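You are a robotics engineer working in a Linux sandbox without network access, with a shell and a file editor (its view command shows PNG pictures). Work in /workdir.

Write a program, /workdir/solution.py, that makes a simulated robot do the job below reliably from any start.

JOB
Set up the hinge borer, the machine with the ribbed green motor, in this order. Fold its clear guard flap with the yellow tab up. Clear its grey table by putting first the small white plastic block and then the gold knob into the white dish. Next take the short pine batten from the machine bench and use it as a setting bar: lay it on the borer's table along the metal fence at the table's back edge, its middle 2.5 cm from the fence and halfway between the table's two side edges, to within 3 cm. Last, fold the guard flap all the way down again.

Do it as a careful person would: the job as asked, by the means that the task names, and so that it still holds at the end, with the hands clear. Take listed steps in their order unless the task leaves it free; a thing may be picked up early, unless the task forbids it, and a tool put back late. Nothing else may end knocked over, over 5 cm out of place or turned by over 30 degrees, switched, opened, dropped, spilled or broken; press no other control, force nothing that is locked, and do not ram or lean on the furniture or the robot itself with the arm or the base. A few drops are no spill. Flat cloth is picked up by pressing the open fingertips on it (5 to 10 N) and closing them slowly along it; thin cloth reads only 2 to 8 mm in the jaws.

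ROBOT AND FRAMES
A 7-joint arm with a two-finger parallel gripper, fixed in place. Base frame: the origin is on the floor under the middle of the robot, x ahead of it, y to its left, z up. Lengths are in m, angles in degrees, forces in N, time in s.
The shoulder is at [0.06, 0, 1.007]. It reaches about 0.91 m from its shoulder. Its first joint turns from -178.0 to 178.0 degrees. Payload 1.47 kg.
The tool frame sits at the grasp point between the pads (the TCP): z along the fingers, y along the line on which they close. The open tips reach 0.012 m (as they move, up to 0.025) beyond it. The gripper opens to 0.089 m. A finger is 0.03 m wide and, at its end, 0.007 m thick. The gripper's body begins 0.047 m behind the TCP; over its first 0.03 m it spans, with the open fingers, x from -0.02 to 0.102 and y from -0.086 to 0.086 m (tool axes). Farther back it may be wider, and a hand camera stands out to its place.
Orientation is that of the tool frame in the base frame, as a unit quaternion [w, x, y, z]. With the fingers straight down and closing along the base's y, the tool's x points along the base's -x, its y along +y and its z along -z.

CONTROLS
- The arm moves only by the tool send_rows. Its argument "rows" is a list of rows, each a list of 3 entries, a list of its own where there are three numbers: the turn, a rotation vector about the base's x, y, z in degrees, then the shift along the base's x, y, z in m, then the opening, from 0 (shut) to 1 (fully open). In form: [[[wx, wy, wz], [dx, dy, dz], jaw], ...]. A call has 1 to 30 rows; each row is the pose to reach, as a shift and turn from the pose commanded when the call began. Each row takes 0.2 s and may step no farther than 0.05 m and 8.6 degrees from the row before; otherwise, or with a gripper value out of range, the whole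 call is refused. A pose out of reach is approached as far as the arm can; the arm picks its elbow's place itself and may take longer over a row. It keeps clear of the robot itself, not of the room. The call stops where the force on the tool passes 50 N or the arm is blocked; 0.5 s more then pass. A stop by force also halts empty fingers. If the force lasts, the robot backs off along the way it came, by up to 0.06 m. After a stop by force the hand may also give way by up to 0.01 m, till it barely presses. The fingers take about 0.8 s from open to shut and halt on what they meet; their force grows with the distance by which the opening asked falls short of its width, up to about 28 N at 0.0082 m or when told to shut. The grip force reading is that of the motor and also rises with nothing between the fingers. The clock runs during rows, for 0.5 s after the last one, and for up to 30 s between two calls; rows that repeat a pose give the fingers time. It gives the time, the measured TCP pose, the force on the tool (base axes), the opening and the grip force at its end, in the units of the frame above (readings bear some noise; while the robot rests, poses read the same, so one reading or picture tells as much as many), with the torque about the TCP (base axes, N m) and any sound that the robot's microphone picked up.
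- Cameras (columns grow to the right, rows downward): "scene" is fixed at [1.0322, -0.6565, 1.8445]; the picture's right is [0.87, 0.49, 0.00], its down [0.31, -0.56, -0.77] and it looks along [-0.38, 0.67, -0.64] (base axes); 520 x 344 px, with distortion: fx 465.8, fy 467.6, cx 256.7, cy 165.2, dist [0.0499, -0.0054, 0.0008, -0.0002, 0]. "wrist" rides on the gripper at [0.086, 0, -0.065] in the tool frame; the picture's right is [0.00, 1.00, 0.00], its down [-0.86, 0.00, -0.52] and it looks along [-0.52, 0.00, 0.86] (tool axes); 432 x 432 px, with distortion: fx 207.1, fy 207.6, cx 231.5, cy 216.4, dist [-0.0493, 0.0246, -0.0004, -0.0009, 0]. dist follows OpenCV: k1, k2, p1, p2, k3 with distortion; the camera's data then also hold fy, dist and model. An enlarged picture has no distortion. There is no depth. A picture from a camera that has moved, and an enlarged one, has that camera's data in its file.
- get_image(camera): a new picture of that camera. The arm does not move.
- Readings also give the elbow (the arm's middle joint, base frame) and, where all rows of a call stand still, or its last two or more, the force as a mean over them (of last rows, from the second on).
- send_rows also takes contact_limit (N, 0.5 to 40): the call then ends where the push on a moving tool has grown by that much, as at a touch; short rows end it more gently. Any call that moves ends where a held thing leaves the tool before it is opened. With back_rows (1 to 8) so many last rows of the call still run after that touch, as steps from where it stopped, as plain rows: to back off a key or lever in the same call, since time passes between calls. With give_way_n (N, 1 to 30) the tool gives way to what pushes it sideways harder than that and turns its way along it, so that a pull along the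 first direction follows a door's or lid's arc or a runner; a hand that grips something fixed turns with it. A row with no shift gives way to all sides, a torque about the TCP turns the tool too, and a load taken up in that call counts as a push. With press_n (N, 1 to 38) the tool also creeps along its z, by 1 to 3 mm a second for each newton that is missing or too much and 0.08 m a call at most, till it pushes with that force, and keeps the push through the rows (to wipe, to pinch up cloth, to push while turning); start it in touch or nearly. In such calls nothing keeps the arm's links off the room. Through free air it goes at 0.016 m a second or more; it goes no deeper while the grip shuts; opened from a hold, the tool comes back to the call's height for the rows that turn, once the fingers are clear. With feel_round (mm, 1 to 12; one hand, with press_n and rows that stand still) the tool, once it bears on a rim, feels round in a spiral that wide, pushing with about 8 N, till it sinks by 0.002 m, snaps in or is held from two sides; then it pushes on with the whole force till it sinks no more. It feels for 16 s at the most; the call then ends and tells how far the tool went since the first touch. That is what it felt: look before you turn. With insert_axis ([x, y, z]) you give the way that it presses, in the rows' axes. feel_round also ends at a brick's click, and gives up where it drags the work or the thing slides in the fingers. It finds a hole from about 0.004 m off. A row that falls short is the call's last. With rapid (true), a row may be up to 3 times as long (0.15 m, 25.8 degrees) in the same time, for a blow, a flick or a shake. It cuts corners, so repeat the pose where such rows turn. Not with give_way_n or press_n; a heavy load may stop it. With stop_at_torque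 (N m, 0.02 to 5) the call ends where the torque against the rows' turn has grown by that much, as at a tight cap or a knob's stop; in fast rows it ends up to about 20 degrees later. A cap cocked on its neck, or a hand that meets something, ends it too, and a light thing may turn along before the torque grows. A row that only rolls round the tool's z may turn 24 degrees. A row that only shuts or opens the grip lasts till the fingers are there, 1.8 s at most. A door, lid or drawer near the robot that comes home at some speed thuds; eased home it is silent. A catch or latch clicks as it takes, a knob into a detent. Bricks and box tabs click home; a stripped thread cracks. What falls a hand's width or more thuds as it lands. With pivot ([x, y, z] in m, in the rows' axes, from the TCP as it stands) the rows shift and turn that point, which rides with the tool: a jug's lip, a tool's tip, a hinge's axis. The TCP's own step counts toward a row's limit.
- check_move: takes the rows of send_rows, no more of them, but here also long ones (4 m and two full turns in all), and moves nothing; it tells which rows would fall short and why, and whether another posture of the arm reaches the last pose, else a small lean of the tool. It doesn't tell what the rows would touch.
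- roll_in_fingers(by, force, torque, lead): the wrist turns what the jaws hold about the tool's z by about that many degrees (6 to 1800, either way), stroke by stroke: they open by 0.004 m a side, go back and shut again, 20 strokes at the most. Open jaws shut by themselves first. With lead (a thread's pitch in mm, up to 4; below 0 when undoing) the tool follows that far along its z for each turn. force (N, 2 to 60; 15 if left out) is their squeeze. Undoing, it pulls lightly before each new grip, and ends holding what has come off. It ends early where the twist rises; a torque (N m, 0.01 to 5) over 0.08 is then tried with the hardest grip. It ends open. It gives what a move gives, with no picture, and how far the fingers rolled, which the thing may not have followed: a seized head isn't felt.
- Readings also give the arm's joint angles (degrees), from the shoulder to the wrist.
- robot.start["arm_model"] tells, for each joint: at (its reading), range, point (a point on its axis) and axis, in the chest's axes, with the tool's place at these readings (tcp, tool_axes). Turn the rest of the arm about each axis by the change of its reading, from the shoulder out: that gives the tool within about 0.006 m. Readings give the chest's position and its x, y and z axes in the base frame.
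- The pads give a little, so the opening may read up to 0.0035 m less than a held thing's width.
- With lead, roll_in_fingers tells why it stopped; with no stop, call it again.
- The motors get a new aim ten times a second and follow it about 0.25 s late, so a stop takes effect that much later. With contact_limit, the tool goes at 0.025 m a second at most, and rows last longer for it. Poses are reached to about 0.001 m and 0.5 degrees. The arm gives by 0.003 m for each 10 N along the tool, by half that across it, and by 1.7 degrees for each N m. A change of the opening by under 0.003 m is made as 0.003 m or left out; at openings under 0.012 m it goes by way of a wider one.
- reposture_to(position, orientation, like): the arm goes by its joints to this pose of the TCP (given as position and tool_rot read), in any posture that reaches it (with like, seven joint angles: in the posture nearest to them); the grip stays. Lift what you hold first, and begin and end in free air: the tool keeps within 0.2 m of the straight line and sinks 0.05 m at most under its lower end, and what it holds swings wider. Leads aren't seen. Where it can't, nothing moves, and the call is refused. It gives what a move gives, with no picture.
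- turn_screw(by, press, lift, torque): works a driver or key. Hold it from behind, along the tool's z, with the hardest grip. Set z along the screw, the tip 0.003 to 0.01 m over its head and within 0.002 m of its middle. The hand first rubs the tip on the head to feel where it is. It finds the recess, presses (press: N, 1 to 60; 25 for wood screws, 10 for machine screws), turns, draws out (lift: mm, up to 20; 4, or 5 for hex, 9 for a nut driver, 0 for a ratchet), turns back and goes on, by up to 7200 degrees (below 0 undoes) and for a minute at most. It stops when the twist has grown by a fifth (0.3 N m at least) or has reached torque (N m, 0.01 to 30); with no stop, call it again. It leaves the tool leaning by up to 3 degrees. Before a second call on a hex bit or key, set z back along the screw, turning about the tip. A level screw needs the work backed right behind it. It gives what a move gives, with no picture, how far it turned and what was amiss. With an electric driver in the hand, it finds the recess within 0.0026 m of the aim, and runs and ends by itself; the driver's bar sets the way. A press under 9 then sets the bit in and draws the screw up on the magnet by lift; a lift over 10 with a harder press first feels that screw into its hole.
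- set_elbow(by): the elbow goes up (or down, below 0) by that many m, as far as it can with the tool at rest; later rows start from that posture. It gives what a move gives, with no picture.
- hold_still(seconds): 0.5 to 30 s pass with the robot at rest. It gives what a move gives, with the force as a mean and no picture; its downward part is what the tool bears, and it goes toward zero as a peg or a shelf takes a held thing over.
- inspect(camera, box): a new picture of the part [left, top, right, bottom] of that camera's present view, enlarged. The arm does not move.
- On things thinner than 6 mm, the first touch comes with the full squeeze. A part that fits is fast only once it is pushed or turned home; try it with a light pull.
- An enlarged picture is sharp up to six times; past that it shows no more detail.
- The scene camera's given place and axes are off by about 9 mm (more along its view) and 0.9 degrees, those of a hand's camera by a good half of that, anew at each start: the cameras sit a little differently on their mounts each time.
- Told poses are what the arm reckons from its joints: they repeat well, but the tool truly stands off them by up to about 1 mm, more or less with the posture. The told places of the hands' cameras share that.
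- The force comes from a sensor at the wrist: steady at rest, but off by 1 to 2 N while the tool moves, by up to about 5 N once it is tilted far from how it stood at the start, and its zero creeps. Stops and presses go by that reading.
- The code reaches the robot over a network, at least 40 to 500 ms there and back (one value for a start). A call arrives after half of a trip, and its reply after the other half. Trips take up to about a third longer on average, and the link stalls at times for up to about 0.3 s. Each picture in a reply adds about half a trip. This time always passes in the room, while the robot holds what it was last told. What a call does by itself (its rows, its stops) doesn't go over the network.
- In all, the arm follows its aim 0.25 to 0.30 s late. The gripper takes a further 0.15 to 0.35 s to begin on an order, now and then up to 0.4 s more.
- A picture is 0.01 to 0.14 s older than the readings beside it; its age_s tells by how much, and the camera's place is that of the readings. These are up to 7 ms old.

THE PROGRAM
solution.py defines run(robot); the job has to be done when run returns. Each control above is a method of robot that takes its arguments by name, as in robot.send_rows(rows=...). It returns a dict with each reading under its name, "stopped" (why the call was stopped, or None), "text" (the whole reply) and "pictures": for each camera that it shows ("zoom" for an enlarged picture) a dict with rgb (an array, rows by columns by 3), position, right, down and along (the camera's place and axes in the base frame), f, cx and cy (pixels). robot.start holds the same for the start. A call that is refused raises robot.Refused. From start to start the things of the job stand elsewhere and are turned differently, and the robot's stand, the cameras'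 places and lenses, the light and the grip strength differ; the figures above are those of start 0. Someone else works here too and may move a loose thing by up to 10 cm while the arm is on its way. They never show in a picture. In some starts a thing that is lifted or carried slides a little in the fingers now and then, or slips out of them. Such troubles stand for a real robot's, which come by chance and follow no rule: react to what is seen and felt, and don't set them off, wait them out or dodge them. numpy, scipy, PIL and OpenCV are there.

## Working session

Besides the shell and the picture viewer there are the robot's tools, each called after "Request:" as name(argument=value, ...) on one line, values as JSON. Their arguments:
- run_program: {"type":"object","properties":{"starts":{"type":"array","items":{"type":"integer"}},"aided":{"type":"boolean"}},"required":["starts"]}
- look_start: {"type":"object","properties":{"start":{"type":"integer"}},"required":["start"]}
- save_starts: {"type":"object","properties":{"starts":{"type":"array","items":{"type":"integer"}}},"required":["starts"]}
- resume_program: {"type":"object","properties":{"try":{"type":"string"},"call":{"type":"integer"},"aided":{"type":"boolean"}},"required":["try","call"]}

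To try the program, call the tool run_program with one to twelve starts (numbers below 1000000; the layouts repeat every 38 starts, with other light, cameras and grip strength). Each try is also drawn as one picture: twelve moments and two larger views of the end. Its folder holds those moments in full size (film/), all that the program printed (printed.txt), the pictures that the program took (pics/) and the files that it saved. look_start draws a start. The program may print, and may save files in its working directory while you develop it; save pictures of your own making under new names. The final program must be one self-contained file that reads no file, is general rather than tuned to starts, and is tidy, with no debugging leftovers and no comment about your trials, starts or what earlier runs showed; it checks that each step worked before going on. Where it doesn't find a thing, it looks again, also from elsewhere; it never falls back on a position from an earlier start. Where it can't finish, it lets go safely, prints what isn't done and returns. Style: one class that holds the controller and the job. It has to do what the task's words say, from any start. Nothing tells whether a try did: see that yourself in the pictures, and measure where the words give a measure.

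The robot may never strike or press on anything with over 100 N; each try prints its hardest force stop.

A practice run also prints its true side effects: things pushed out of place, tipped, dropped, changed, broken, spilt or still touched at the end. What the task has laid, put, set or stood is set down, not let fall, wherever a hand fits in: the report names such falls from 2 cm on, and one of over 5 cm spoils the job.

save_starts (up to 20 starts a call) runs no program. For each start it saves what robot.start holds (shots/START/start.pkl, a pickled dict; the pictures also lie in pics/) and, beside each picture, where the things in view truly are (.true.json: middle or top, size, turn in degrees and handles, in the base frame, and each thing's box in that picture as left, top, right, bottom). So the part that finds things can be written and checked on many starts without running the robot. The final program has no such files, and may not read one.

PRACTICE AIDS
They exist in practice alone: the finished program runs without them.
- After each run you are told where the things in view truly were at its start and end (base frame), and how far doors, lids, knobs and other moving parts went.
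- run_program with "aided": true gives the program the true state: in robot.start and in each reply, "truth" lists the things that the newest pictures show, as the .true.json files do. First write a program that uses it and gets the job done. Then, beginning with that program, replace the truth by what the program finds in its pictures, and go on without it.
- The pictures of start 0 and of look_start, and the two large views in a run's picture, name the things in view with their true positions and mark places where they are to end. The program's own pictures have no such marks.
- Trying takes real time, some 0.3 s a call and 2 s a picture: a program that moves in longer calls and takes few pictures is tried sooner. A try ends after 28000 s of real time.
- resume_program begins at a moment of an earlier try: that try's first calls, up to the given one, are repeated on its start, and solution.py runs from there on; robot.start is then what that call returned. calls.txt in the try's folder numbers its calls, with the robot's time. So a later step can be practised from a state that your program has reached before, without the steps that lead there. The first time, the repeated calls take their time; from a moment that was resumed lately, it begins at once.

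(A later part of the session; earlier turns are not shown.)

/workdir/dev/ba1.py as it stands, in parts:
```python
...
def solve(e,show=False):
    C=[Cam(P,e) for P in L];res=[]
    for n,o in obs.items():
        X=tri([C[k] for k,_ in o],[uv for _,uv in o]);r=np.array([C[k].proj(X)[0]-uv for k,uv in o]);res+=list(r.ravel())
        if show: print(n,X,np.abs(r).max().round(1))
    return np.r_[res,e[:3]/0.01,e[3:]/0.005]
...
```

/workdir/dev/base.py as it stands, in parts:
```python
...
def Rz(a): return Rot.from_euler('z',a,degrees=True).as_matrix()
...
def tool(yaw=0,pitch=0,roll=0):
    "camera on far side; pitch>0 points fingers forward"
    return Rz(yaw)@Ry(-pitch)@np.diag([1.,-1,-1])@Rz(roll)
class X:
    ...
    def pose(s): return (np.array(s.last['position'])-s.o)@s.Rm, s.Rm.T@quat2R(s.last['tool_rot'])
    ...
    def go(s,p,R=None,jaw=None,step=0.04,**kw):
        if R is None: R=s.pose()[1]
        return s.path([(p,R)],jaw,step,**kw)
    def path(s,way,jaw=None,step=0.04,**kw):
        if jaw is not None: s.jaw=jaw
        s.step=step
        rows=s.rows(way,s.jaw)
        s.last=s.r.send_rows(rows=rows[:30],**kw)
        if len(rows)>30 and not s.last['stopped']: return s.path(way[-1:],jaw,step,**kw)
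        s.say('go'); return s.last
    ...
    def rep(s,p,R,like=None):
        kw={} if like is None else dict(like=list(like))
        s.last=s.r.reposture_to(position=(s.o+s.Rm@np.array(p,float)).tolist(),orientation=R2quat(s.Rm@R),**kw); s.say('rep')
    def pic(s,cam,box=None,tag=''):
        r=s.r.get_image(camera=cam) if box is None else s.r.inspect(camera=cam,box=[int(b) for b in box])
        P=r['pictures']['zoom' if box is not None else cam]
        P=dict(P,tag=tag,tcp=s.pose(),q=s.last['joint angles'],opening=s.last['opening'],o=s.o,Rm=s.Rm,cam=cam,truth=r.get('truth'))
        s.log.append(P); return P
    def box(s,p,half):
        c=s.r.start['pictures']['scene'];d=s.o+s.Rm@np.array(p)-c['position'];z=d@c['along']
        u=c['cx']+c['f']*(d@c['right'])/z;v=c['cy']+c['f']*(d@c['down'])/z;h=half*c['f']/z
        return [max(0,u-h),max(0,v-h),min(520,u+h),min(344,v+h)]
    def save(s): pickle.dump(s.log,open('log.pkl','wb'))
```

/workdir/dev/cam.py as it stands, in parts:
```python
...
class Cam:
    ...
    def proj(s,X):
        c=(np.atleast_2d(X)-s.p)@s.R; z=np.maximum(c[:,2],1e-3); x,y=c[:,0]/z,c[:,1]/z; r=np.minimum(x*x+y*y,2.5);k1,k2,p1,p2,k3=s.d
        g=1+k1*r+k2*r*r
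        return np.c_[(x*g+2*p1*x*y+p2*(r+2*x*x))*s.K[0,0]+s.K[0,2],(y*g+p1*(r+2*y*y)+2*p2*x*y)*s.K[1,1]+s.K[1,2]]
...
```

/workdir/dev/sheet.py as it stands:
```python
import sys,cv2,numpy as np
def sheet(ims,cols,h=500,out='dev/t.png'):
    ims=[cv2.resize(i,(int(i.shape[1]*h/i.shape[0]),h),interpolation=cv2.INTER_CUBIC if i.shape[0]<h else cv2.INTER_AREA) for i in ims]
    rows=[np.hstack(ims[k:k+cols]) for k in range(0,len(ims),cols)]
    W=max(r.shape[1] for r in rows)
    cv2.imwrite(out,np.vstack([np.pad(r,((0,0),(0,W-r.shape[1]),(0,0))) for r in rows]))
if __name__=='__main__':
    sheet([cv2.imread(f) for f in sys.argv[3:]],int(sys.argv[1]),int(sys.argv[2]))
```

```bash
cd /workdir; cat > dev/ovl.py <<'E'
from cam import *
from sheet import sheet
BOX=dict(table=(-.177,.10,-.29,.29,.925,.94),fence=(.10,.128,-.29,.29,.94,.965),head=(.02,.2,-.07,.07,1.105,1.175),
flap=(.0105,.0135,-.06,.06,1.048,1.105),tab=(-.010,.03,-.025,.025,1.047,1.055),stop=(.046,.1,.2,.225,.942,.965),
sw=(.145,.22,-.275,-.165,.91,1.08),dt=(-.055,.15,-.81,-.46,1.03,1.05),db=(-.09,.3,-.75,-.51,.88,.915),bench=(-.258,.47,-2,.423,.84,.88),
black=(-.2,-.08,.33,.40,.88,.98),motor=(.02,.136,-.058,.058,1.175,1.38),bit=(.06,.096,-.018,.018,1.02,1.105),
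dfence=(.1,.12,-.81,-.46,1.05,1.09),dstop=(.05,.1,-.52,-.49,1.05,1.08),dguard=(-.08,.02,-.69,-.57,1.24,1.265),dhead=(0,.35,-.71,-.55,1.32,1.55),dquill=(.01,.09,-.67,-.59,1.12,1.32))
def draw(c,boxes,sc=2,col=(255,0,255)):
    im=cv2.resize(c.P['rgb'][:,:,::-1],None,fx=sc,fy=sc,interpolation=cv2.INTER_CUBIC).copy()
    for b in boxes:
        V=np.array([[b[i],b[2+j],b[4+k]] for i in(0,1) for j in(0,1) for k in(0,1)])
        for i in range(8):
            for bit in(1,2,4):
                if not i&bit:
                    n=int(np.linalg.norm(V[i]-V[i|bit])/0.01)+2
                    P=np.linspace(V[i],V[i|bit],n);P=P[(P-c.p)@c.R[:,2]>.03]
                    if len(P)>1: cv2.polylines(im,[np.round(((c.proj(P)+.5)*sc-.5)*16).clip(-1e6,1e6).astype(np.int32)],False,col,1,cv2.LINE_AA,4)
    return im
def start(i,cam='scene'):
    import json
    s=pickle.load(open(f'shots/{i}/start.pkl','rb'));T={}
    for c in ('scene','wrist'):
        for t in json.load(open(f'shots/{i}/pics/000_{c}.true.json'))['things']: T.setdefault(t['name'],t)
    tb=T['hinge borer table']
    return dict(s['pictures'][cam],Rm=Rz(tb['yaw']+90),o=np.array([*tb['top'][:2],0]))
if __name__=='__main__':
    L=pickle.load(open('runs/005_start14/log.pkl','rb'));e=np.load('dev/e14.npy')
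    sheet([draw(Cam(L[i],e),BOX.values(),1.5) for i in (5,8,15,25,35,40)],3,648)
E
python3 dev/ovl.py
```

```text
(no output)
```

View /workdir/dev/t.png

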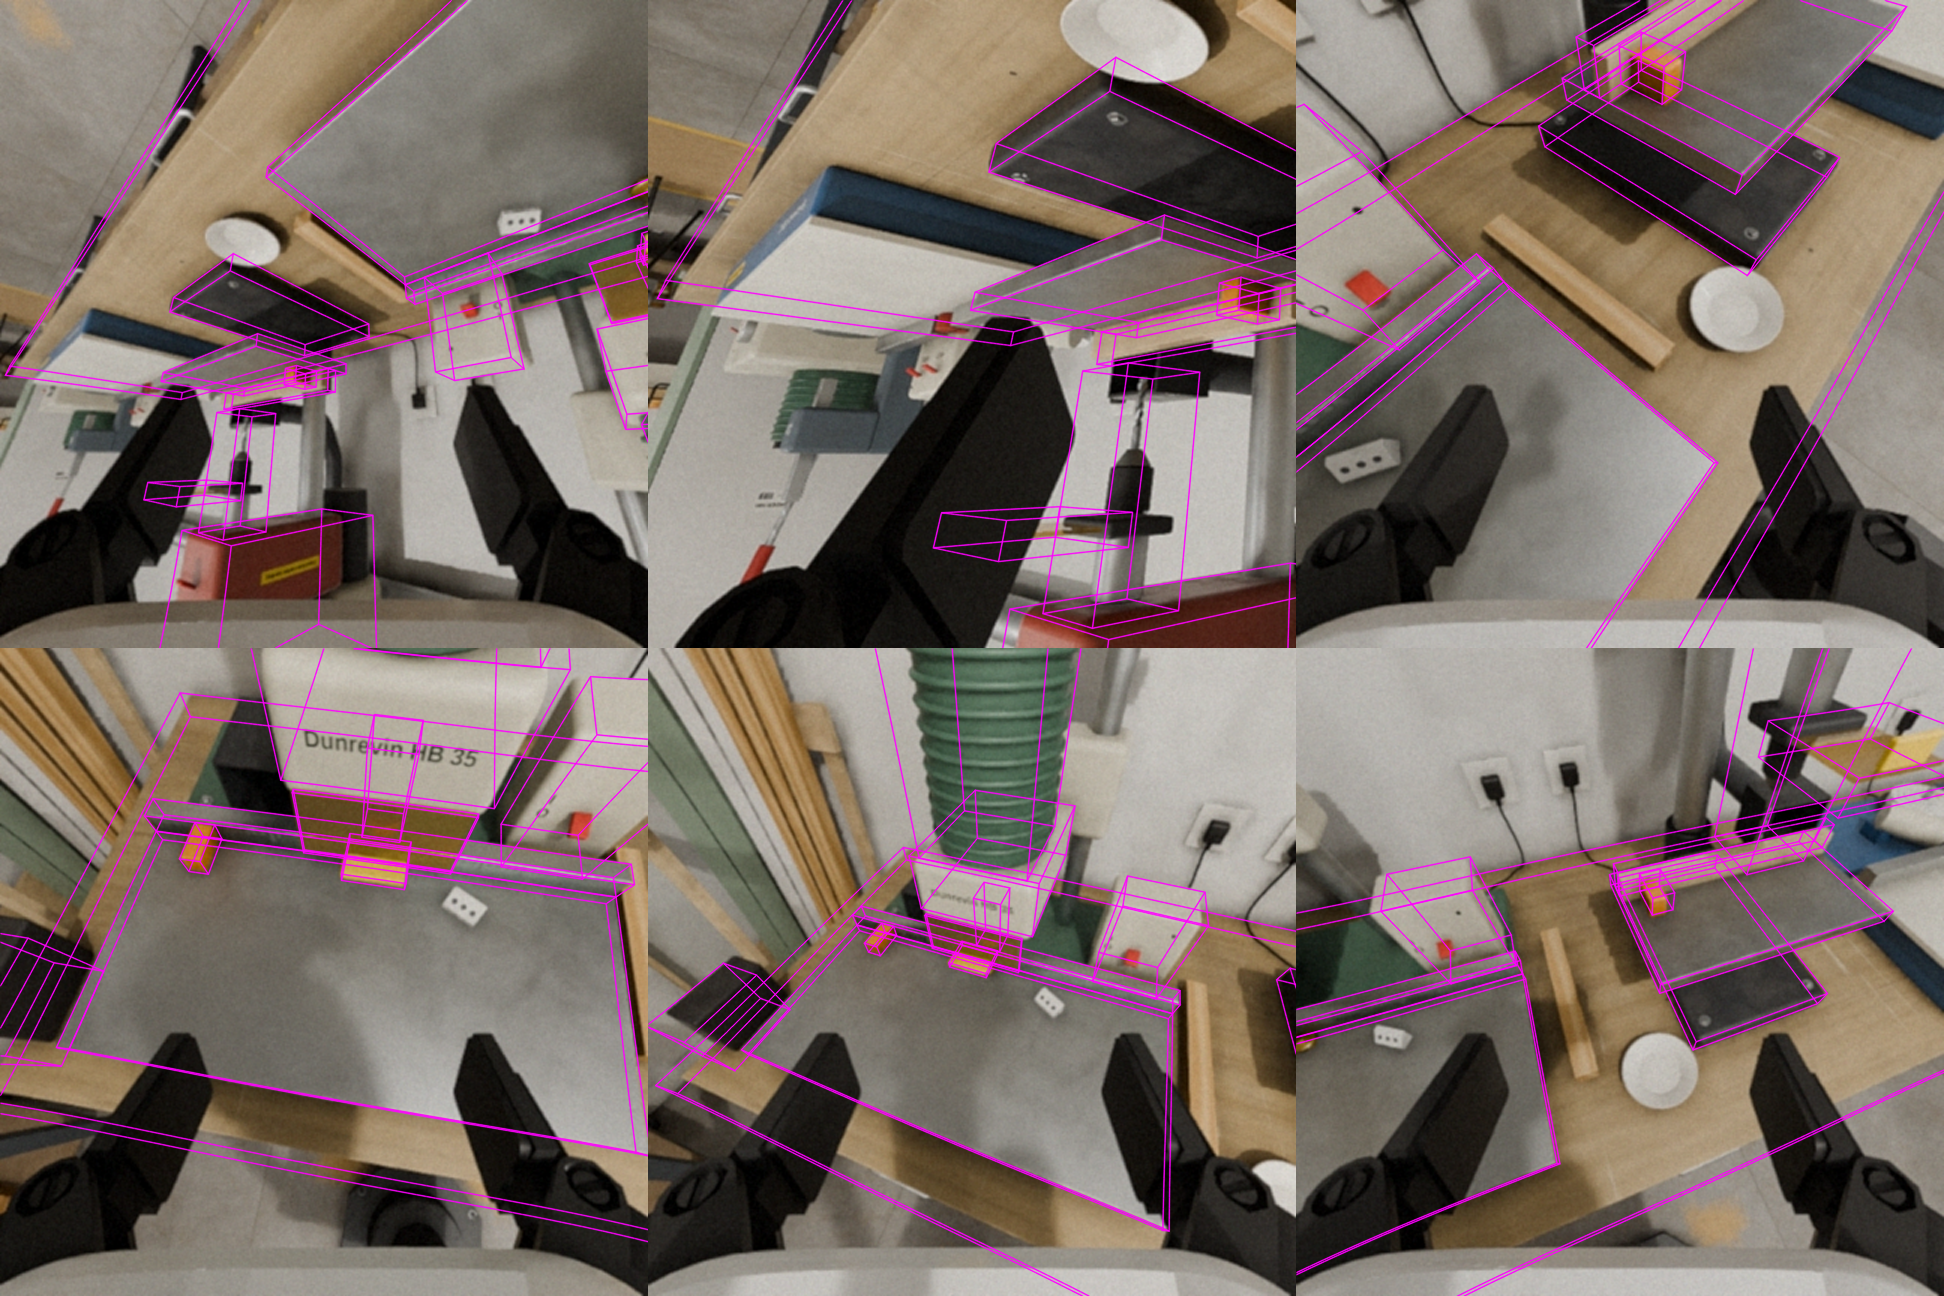

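```bash
cd /workdir; cat > dev/t.py <<'E'
from ovl import *
B=dict(BOX);B['motor']=(.02,.14,-.06,.06,1.175,1.39);B['col']=(.17,.32,-.15,.15,1.12,1.52);B['lever']=(-.06,.28,-.19,-.12,1.40,1.64)
B['dhead']=(-.01,.35,-.70,-.56,1.32,1.46);B['dtop']=(-.04,.45,-.72,-.54,1.46,1.56);B['black']=(-.20,-.08,.315,.39,.88,1.0)
ims=[]
for i in (7,3,20,17,16,8):
    P=start(i);c=Cam(P);b=-P['o']@P['Rm']
    im=draw(c,B.values(),1.25)
    ims.append(im)
sheet(ims,3,430)
E
python3 dev/t.py
```

```text
(no output)
```

View /workdir/dev/t.png

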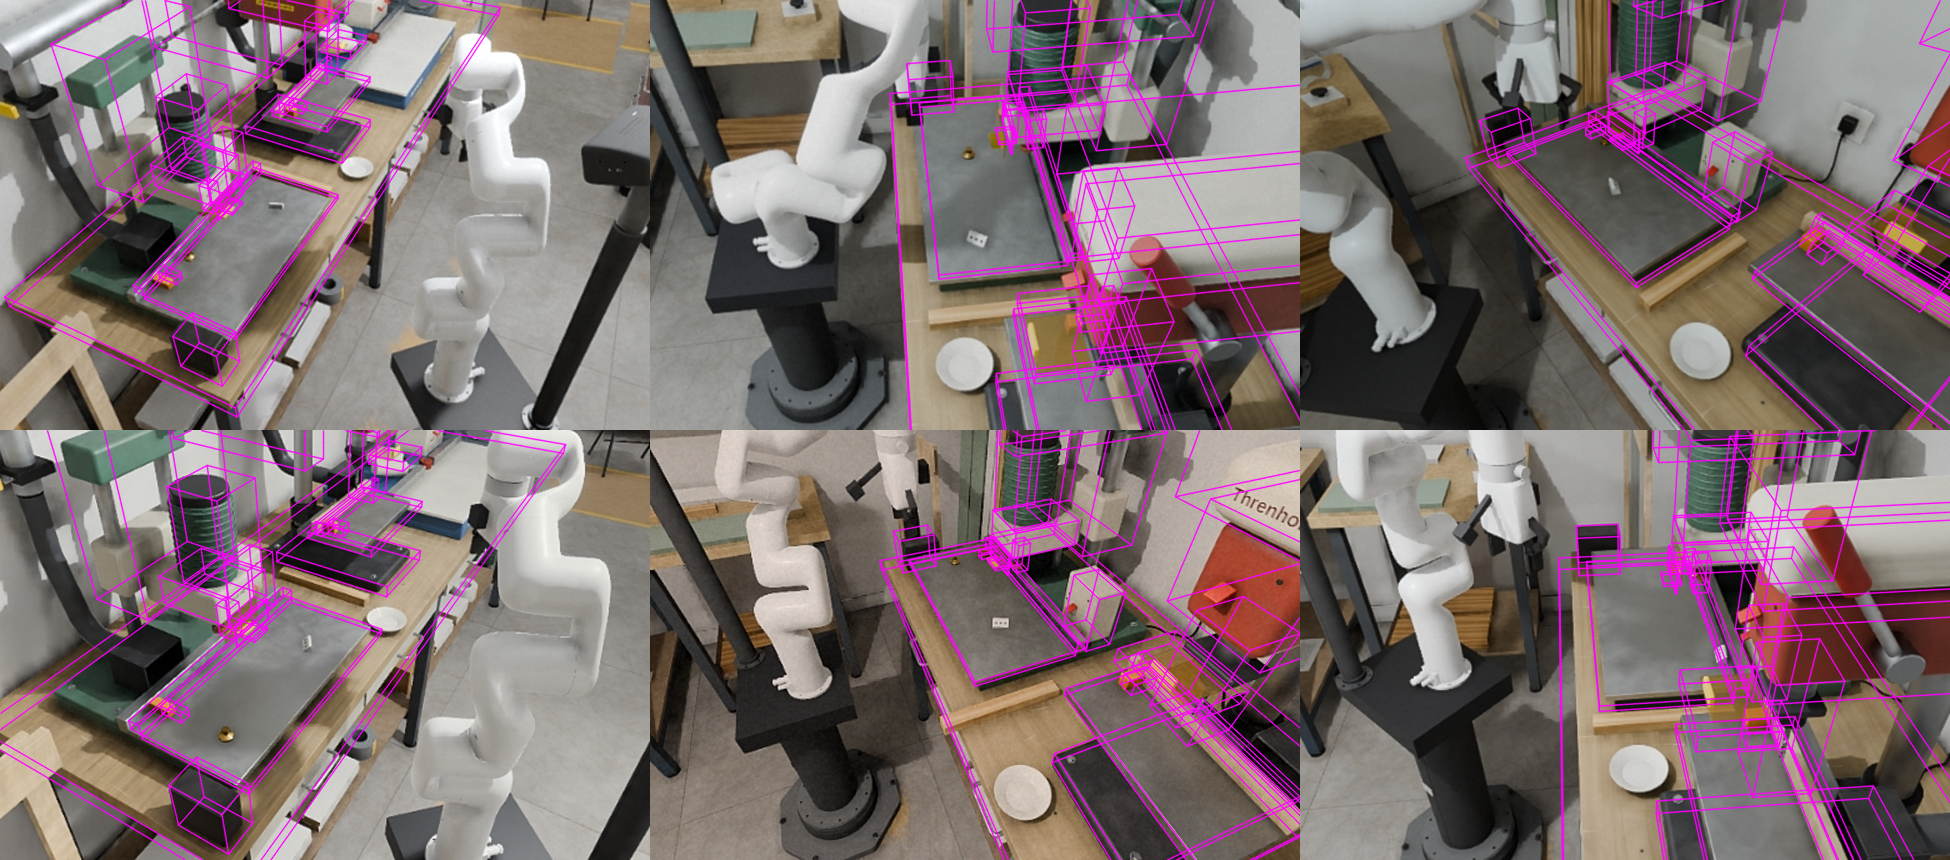

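```bash
cd /workdir; cat > dev/e3.py <<'E'
def run(robot):
    x=X(robot)
    cam=(robot.start['pictures']['scene']['position']-x.o)@x.Rm
    p=np.array([-0.2,0.2,1.08])
    def shot(tag):
        pp,R=x.pose(); x.pic('scene',x.box(pp-0.10*R[:,2],0.13),tag)
    x.rep([-0.22,0.1,1.2],tool(60,20,0))
    d=p+[0,-.07,.07]-cam; pitch=np.degrees(np.arctan2(-d[2],-d[1])); print(pitch)
    x.go(p,tool(90,pitch,0)); shot('front')
    for j in (0.55,0.3,0):
        x.path([(p,tool(90,pitch,0))]*6,jaw=j); shot('front')
    x.go(p,tool(90,pitch,90),jaw=1); shot('side')
    x.path([(p,tool(90,pitch,90))]*6,jaw=0); shot('side')
    x.pic('scene')
    x.go(p,tool(90,pitch,170),jaw=1); shot('back')
    x.path([(p,tool(90,pitch,170))]*20); x.path([(p,tool(90,pitch,170))]*20)
    x.pic('scene',x.box([0.03,0,1.06],0.05),'tab')
    x.save()
E
cat dev/base.py dev/e3.py > solution.py
```

```text
(no output)
```

Request:
run_program(starts=[15], aided=true)

```text
start 15: the program ran to its end; ended at 34 s after 19 calls; force stops 0; side effects: none; picture: runs/006_start15/film.png
truly, at the start (base frame, m): hinge borer guard middle [0.577, 0.0, 1.071], turned to -0.0 degrees (shut 0.0, open 100.0); corner block middle [0.607, -0.169, 0.95], turned 154.0 degrees; trinket dish middle [0.383, -0.551, 0.892], turned -76.0 degrees; door knob middle [0.554, 0.158, 0.952], turned 134.0 degrees; pine batten middle [0.646, -0.409, 0.894], turned -180.0 degrees; hinge borer table top [0.567, 0.0, 0.94], turned -90.0 degrees; hinge borer spindle middle [0.645, 0.0, 1.058], turned to 0.0 degrees (shut 0.0, open 360.0); hinge borer head middle [0.726, 0.0, 1.193], slid to -0.0 (shut 0.0, open 0.075)
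truly, at the end (base frame, m): hinge borer guard middle [0.577, 0.0, 1.071], turned to -0.0 degrees (shut 0.0, open 100.0); corner block middle [0.607, -0.169, 0.95], turned 154.0 degrees; door knob middle [0.554, 0.158, 0.952], turned 134.0 degrees; pine batten middle [0.646, -0.409, 0.894], turned -180.0 degrees; hinge borer table top [0.567, 0.0, 0.94], turned -90.0 degrees; stay unit middle [0.404, 0.35, 0.927], turned 90.0 degrees; hinge borer spindle middle [0.645, 0.0, 1.058], turned to 0.0 degrees (shut 0.0, open 360.0); hinge borer head middle [0.726, 0.0, 1.193], slid to -0.0 (shut 0.0, open 0.075)
truly, parts that move: hinge borer guard turns from 0 (shut) to 100 (open) degrees: -0 at the start, -0 to -0 on the way, -0 at the end; hinge borer spindle turns from 0 (shut) to 360 (open) degrees: 0 at the start, 0 to 0 on the way, 0 at the end; hinge borer head slides from 0 (shut) to 75 (open) mm: -0 at the start, -0 to -0 on the way, -0 at the end; spare bits drawer slides from 0 (shut) to 338 (open) mm: 0 at the start, 0 to 0 on the way, 0 at the end
rep t 2.6 [-0.2202  0.0998  1.1997] z [ 0.17  0.3  -0.94] F [ 0.1  0.8 -1.3] op 0.0888 0.1 q [16.3, -39.9, -5.3, 117.4, 11.4, 88.8, -47.0] None []
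44.67505010662494
go t 4.7 [-0.1998  0.2001  1.0801] z [ 0.    0.7  -0.71] F [-0.3  2.4 -2.8] op 0.0888 0.0 q [34.2, -36.4, -19.7, 140.8, 34.7, 63.7, -86.1] None []
go t 7.3 [-0.2     0.2005  1.0802] z [ 0.    0.7  -0.71] F [-0.4  2.4 -2.4] op 0.0489 0.1 q [34.2, -36.5, -19.6, 140.9, 34.7, 63.6, -86.1] None []
go t 9.8 [-0.2     0.1994  1.0801] z [-0.01  0.7  -0.71] F [-0.4  2.5 -2.3] op 0.0267 0.1 q [34.3, -36.1, -19.9, 140.5, 34.6, 64.3, -86.1] None []
go t 12.3 [-0.2     0.2007  1.0802] z [-0.    0.7  -0.71] F [-0.4  2.4 -2.4] op 0.0 23.0 q [34.4, -36.2, -19.8, 140.7, 34.9, 64.0, -86.3] None []
go t 16.3 [-0.1999  0.1991  1.0797] z [ 0.01  0.7  -0.71] F [-0.4  2.4 -2.4] op 0.0883 0.1 q [17.2, -34.0, -7.0, 140.0, 42.9, 69.5, -2.7] None []
go t 18.8 [-0.1998  0.2003  1.0797] z [-0.    0.7  -0.71] F [-0.4  2.4 -2.4] op 0.0 22.2 q [17.4, -33.6, -7.1, 139.7, 42.8, 69.9, -3.3] None []
go t 23.0 [-0.2003  0.2003  1.0802] z [ 0.    0.7  -0.71] F [-0.3  2.4 -2.1] op 0.0888 0.0 q [4.2, -33.4, 2.8, 139.1, 48.1, 74.6, 73.2] None []
go t 28.4 [-0.2003  0.2003  1.0801] z [ 0.    0.7  -0.71] F [-0.2  2.5 -2.5] op 0.0888 0.0 q [4.2, -33.4, 2.8, 139.1, 48.1, 74.6, 73.2] None []
go t 33.2 [-0.2001  0.1993  1.0803] z [-0.    0.7  -0.71] F [-0.3  2.2 -2.6] op 0.0888 0.0 q [4.2, -33.1, 2.6, 138.9, 47.9, 75.0, 72.7] None []
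```

```bash
cd /workdir; cat > dev/t.py <<'E'
from ovl import *
L=pickle.load(open('runs/006_start15/log.pkl','rb'))
ims=[]
for i in (0,1,3,4,5,7):
    P=L[i];c=Cam(P);p,R=P['tcp']
    a=1 if P['tag']!='side' else 0
    # rectify on the tool plane, 2 px per mm
    u,v=np.meshgrid(np.arange(-130,130,.5),np.arange(-300,50,.5))
    X=p+u.reshape(-1,1)*1e-3*R[:,a]+v.reshape(-1,1)*1e-3*R[:,2]
    m=c.proj(X).reshape(*u.shape,2).astype(np.float32)
    im=cv2.remap(P['rgb'][:,:,::-1],m[...,0],m[...,1],cv2.INTER_CUBIC)
    im=(255*(im/255.)**.7).astype(np.uint8)
    o=im.copy()
    for k in range(-120,130,20): cv2.line(o,(260+2*k,0),(260+2*k,700),(0,0,255) if k==0 else (255,0,0),1)
    for k in range(-300,50,20): cv2.line(o,(0,600+2*k),(520,600+2*k),(0,0,255) if k==0 else (255,0,0),1);cv2.putText(o,str(k),(0,600+2*k),0,.45,(0,0,255))
    ims.append(cv2.addWeighted(im,.6,o,.4,0)[100:]); print(P['tag'],P['opening'],np.linalg.norm(c.p-p),(c.p-p)@R)
sheet(ims,3,600)
E
python3 dev/t.py
```

```text
front 0.0888 0.6305509337079758 [ 0.6226  0.0059 -0.0993]
front 0.0489 0.630235900278618 [ 0.6223  0.0086 -0.0995]
front 0.0 0.6301176160051392 [ 0.6223  0.0078 -0.0989]
side 0.0883 0.6314665549338302 [ 0.0052 -0.6235 -0.0998]
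side 0.0 0.6307550713232514 [ 0.0113 -0.6226 -0.1007]
back 0.0888 0.6303577238362357 [-0.6123 -0.1129 -0.0985]
```

View /workdir/dev/t.png

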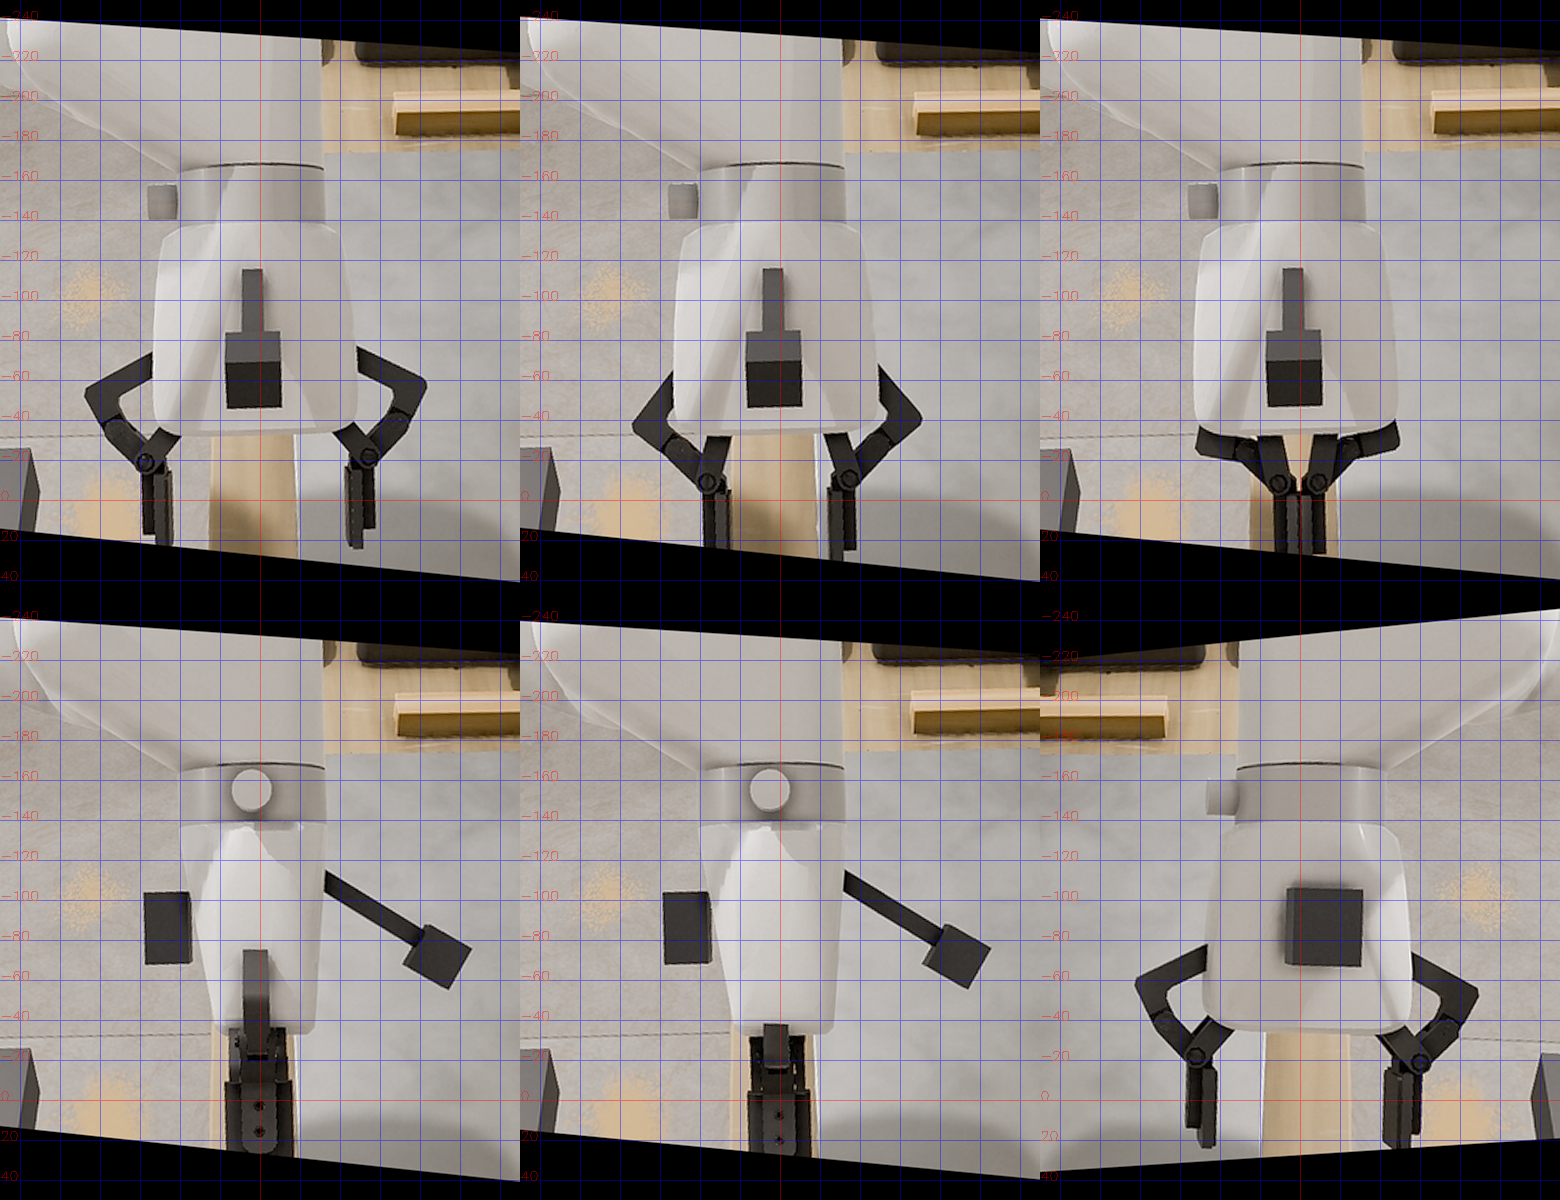

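```bash
cd /workdir; cat > dev/kin.py <<'E'
from base import *
P0=np.array([[.06,0,0],[.06,0,0],[.06,0,.293],[.1125,0,.293],[.035,0,.6355],[.035,0,.6355],[-.041,0,.7325]])
A0=np.array([[0,0,1],[0,1,0]]*3+[[0,0,1.]]);TCP=np.array([-.041,0,.8823]);RT=np.diag([-1.,-1,1]);CH=np.array([0,0,1.007])
LIM=np.array([[-175,175],[-116,118],[-175,175],[-3,181],[-175,175],[-95,178],[-175,175.]])
def frames(q):
    R=np.eye(3);t=CH.copy();F=[];J=[]
    for k in range(7):
        J.append((R@P0[k]+t,R@A0[k]))
        Rk=Rot.from_rotvec(A0[k]*q[k],degrees=True).as_matrix()
        t=t+R@(P0[k]-Rk@P0[k]);R=R@Rk;F.append((R,t))
    p=R@TCP+t
    return F,p,R@RT,np.array([np.r_[np.cross(a,p-o),a] for o,a in J]).T
def follow(q,p1,R1,W=np.ones(7),n=40):
    q=np.array(q,float);_,p0,R0,_=frames(q);w=Rot.from_matrix(R1@R0.T).as_rotvec()
    for k in list(range(1,n+1))+[n]*2:
        _,p,R,J=frames(q)
        e=np.r_[p0+(p1-p0)*k/n-p,Rot.from_matrix(Rot.from_rotvec(w*k/n).as_matrix()@R0@R.T).as_rotvec()]
        q+=np.degrees(W*(J.T@np.linalg.solve(J*W@J.T+1e-6*np.eye(6),e)))
    return q
if __name__=='__main__':
    import re,ast
    for f in ('004_start26','005_start14','006_start15'):
        prev=None
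        for l in open(f'runs/{f}/printed.txt'):
            m=re.search(r' q (\[.*?\])',l)
            if not m: continue
            q=np.array(ast.literal_eval(m.group(1)))
            if prev is not None and l.startswith('go') and np.abs(q-prev).max()>2:
                _,p,R,_=frames(q);print(f[:3],prev,'->',q,(follow(prev,p,R)-q).round(0))
            prev=q
E
python3 dev/kin.py
cat > dev/t.py <<'E'
from ovl import *
from kin import frames
def C(i):
    P=start(i);P['Rm']=np.eye(3);P['o']=np.zeros(3);return Cam(P)
print(C(7).hit([[540/1.25,418/1.25]],.74),C(16).hit([[95/1.25,225/1.25]],.74),C(8).hit([[52/1.25,250/1.25]],.74))
print(C(7).hit([[628/1.25,230/1.25]],1.5),C(7).hit([[628/1.25,230/1.25]],1.55))
S={0:[(.06,0,-.03,.06),(.06,0,-.12,.06),(.06,0,-.2,.065)],1:[(.06,.07,0,.055),(.06,.07,.07,.05),(.06,0,.12,.05),(.06,0,.18,.05)],2:[(.06,0,.22,.05),(.1125,0,.293,.055)],
3:[(.1125,.07,.293,.05),(.07,.07,.36,.045),(.035,0,.41,.045),(.035,0,.45,.045)],4:[(.035,0,.49,.045),(.035,.06,.55,.03),(.035,.06,.6355,.04)],5:[(.035,0,.6355,.042),(-.041,0,.635,.042),(-.041,0,.69,.04)]}
cols=[(0,0,255),(0,160,0),(255,0,0),(255,0,255),(0,160,255),(255,200,0)]
ims=[]
for i in (7,17,3,9,2,15):
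    c=C(i);s=pickle.load(open(f'shots/{i}/start.pkl','rb'));F=frames(s['joint angles'])[0];im=draw(c,[],2)
    for k,l in S.items():
        for *p,r in l:
            X=F[k][0]@p+F[k][1];u=c.proj(X)[0]*2;cv2.circle(im,tuple(int(a) for a in u),int(2*r*c.K[0,0]/((X-c.p)@c.R[:,2])),cols[k],1,cv2.LINE_AA)
    u=int(np.clip(c.proj([.08,0,1.1])[0,0]*2-230,0,580));ims.append(im[:600,u:u+460])
sheet(ims,3,600)
E
python3 dev/t.py
```

```text
004 [-78.4 -54.   27.  104.   26.1 123.8 133.4] -> [-78.3 -79.6  15.6 135.3  42.8 109.9 125.7] [ 5.  1.  0.  0. -2. -3.  3.]
004 [-78.3 -79.6  15.6 135.3  42.8 109.9 125.7] -> [-82.1 -55.4  27.1 103.3  27.2 125.3 130.9] [-1. -0.  0. -0.  0.  0. -1.]
004 [-86.4 -60.   27.7 107.7  29.4 125.4 -53.7] -> [-82.6 -95.5  16.  152.   67.4  99.3 -55.2] [ 0.  0.  0.  0. -0. -0.  0.]
004 [-82.6 -95.5  16.  152.   67.4  99.3 -55.2] -> [ -70.5 -106.9   45.7  168.2  105.1   76.5  -54.8] [-7. -7. -1.  1.  3.  9.  2.]
005 [  35.6  -26.   -21.1   90.9   -9.9  113.2 -167.5] -> [  34.5  -60.3  -19.5  128.7  -27.2   80.8 -162.2] [-4.  1.  1.  0.  3. -2. -3.]
005 [  34.5  -60.3  -19.5  128.7  -27.2   80.8 -162.2] -> [  21.1  -28.    17.2  112.5  -26.2   86.2 -103. ] [-1. -0.  0.  0.  0. -0. -0.]
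005 [  21.1  -28.    17.2  112.5  -26.2   86.2 -103. ] -> [  31.2  -25.6  -13.2   95.4   -8.7  100.  -163.7] [-0.  0.  0.  0.  0. -0. -0.]
005 [-31.6 -32.3  22.7  97.5  14.1 102.5  -6.8] -> [-16.5 -45.1   1.3 148.4  21.1  34.5 -27.9] [-9. -0.  7. -1. 10.  3. -7.]
005 [-16.5 -45.1   1.3 148.4  21.1  34.5 -27.9] -> [-25.1 -31.9  43.6 130.8 -35.7  55.2  84.6] [-32. -32.  17.   2.  51.  -7. -38.]
005 [-25.1 -31.9  43.6 130.8 -35.7  55.2  84.6] -> [ 14.  -42.2  -4.9 147.4 -18.3  31.1  20.8] [ 0. -0. -0. -0. -0.  0.  0.]
005 [ 14.  -42.2  -4.9 147.4 -18.3  31.1  20.8] -> [ 73.8 -47.8 -66.4 155.1 -18.5  -4.5 -31.7] [ 0. -0. -0. -0. -1.  0.  1.]
005 [ 73.8 -47.8 -66.4 155.1 -18.5  -4.5 -31.7] -> [  2.  -30.9  35.4 131.6 -11.9  30.2  39. ] [ 1.  0. -1. -0. -1.  0.  1.]
005 [  2.  -30.9  35.4 131.6 -11.9  30.2  39. ] -> [-12.4  -2.6  65.9 107.2 -42.8  52.3  44.4] [ 0.  0. -0. -0. -0.  0.  0.]
005 [-12.4  -2.6  65.9 107.2 -42.8  52.3  44.4] -> [ 19.6 -52.2   8.5 148.2  -8.   14.5  15.7] [-0. -0.  0.  0.  0. -0. -0.]
005 [ 19.6 -52.2   8.5 148.2  -8.   14.5  15.7] -> [-11.5 -60.4   0.9 148.1 -16.3  28.6  18.9] [ 0.  0. -0. -0. -1.  0.  1.]
006 [ 16.3 -39.9  -5.3 117.4  11.4  88.8 -47. ] -> [ 34.2 -36.4 -19.7 140.8  34.7  63.7 -86.1] [-0.  0.  0. -0.  0.  0. -0.]
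006 [ 34.4 -36.2 -19.8 140.7  34.9  64.  -86.3] -> [ 17.2 -34.   -7.  140.   42.9  69.5  -2.7] [ 0. -0. -0.  0. -0. -0.  0.]
006 [ 17.4 -33.6  -7.1 139.7  42.8  69.9  -3.3] -> [  4.2 -33.4   2.8 139.1  48.1  74.6  73.2] [ 0.  0. -0.  0. -0. -0.  0.]
[[-0.0993  0.1578  0.74  ]] [[-0.1272  0.1991  0.74  ]] [[-0.0784  0.1842  0.74  ]]
[[0.0148 0.2367 1.5   ]] [[0.0659 0.2739 1.55  ]]
```

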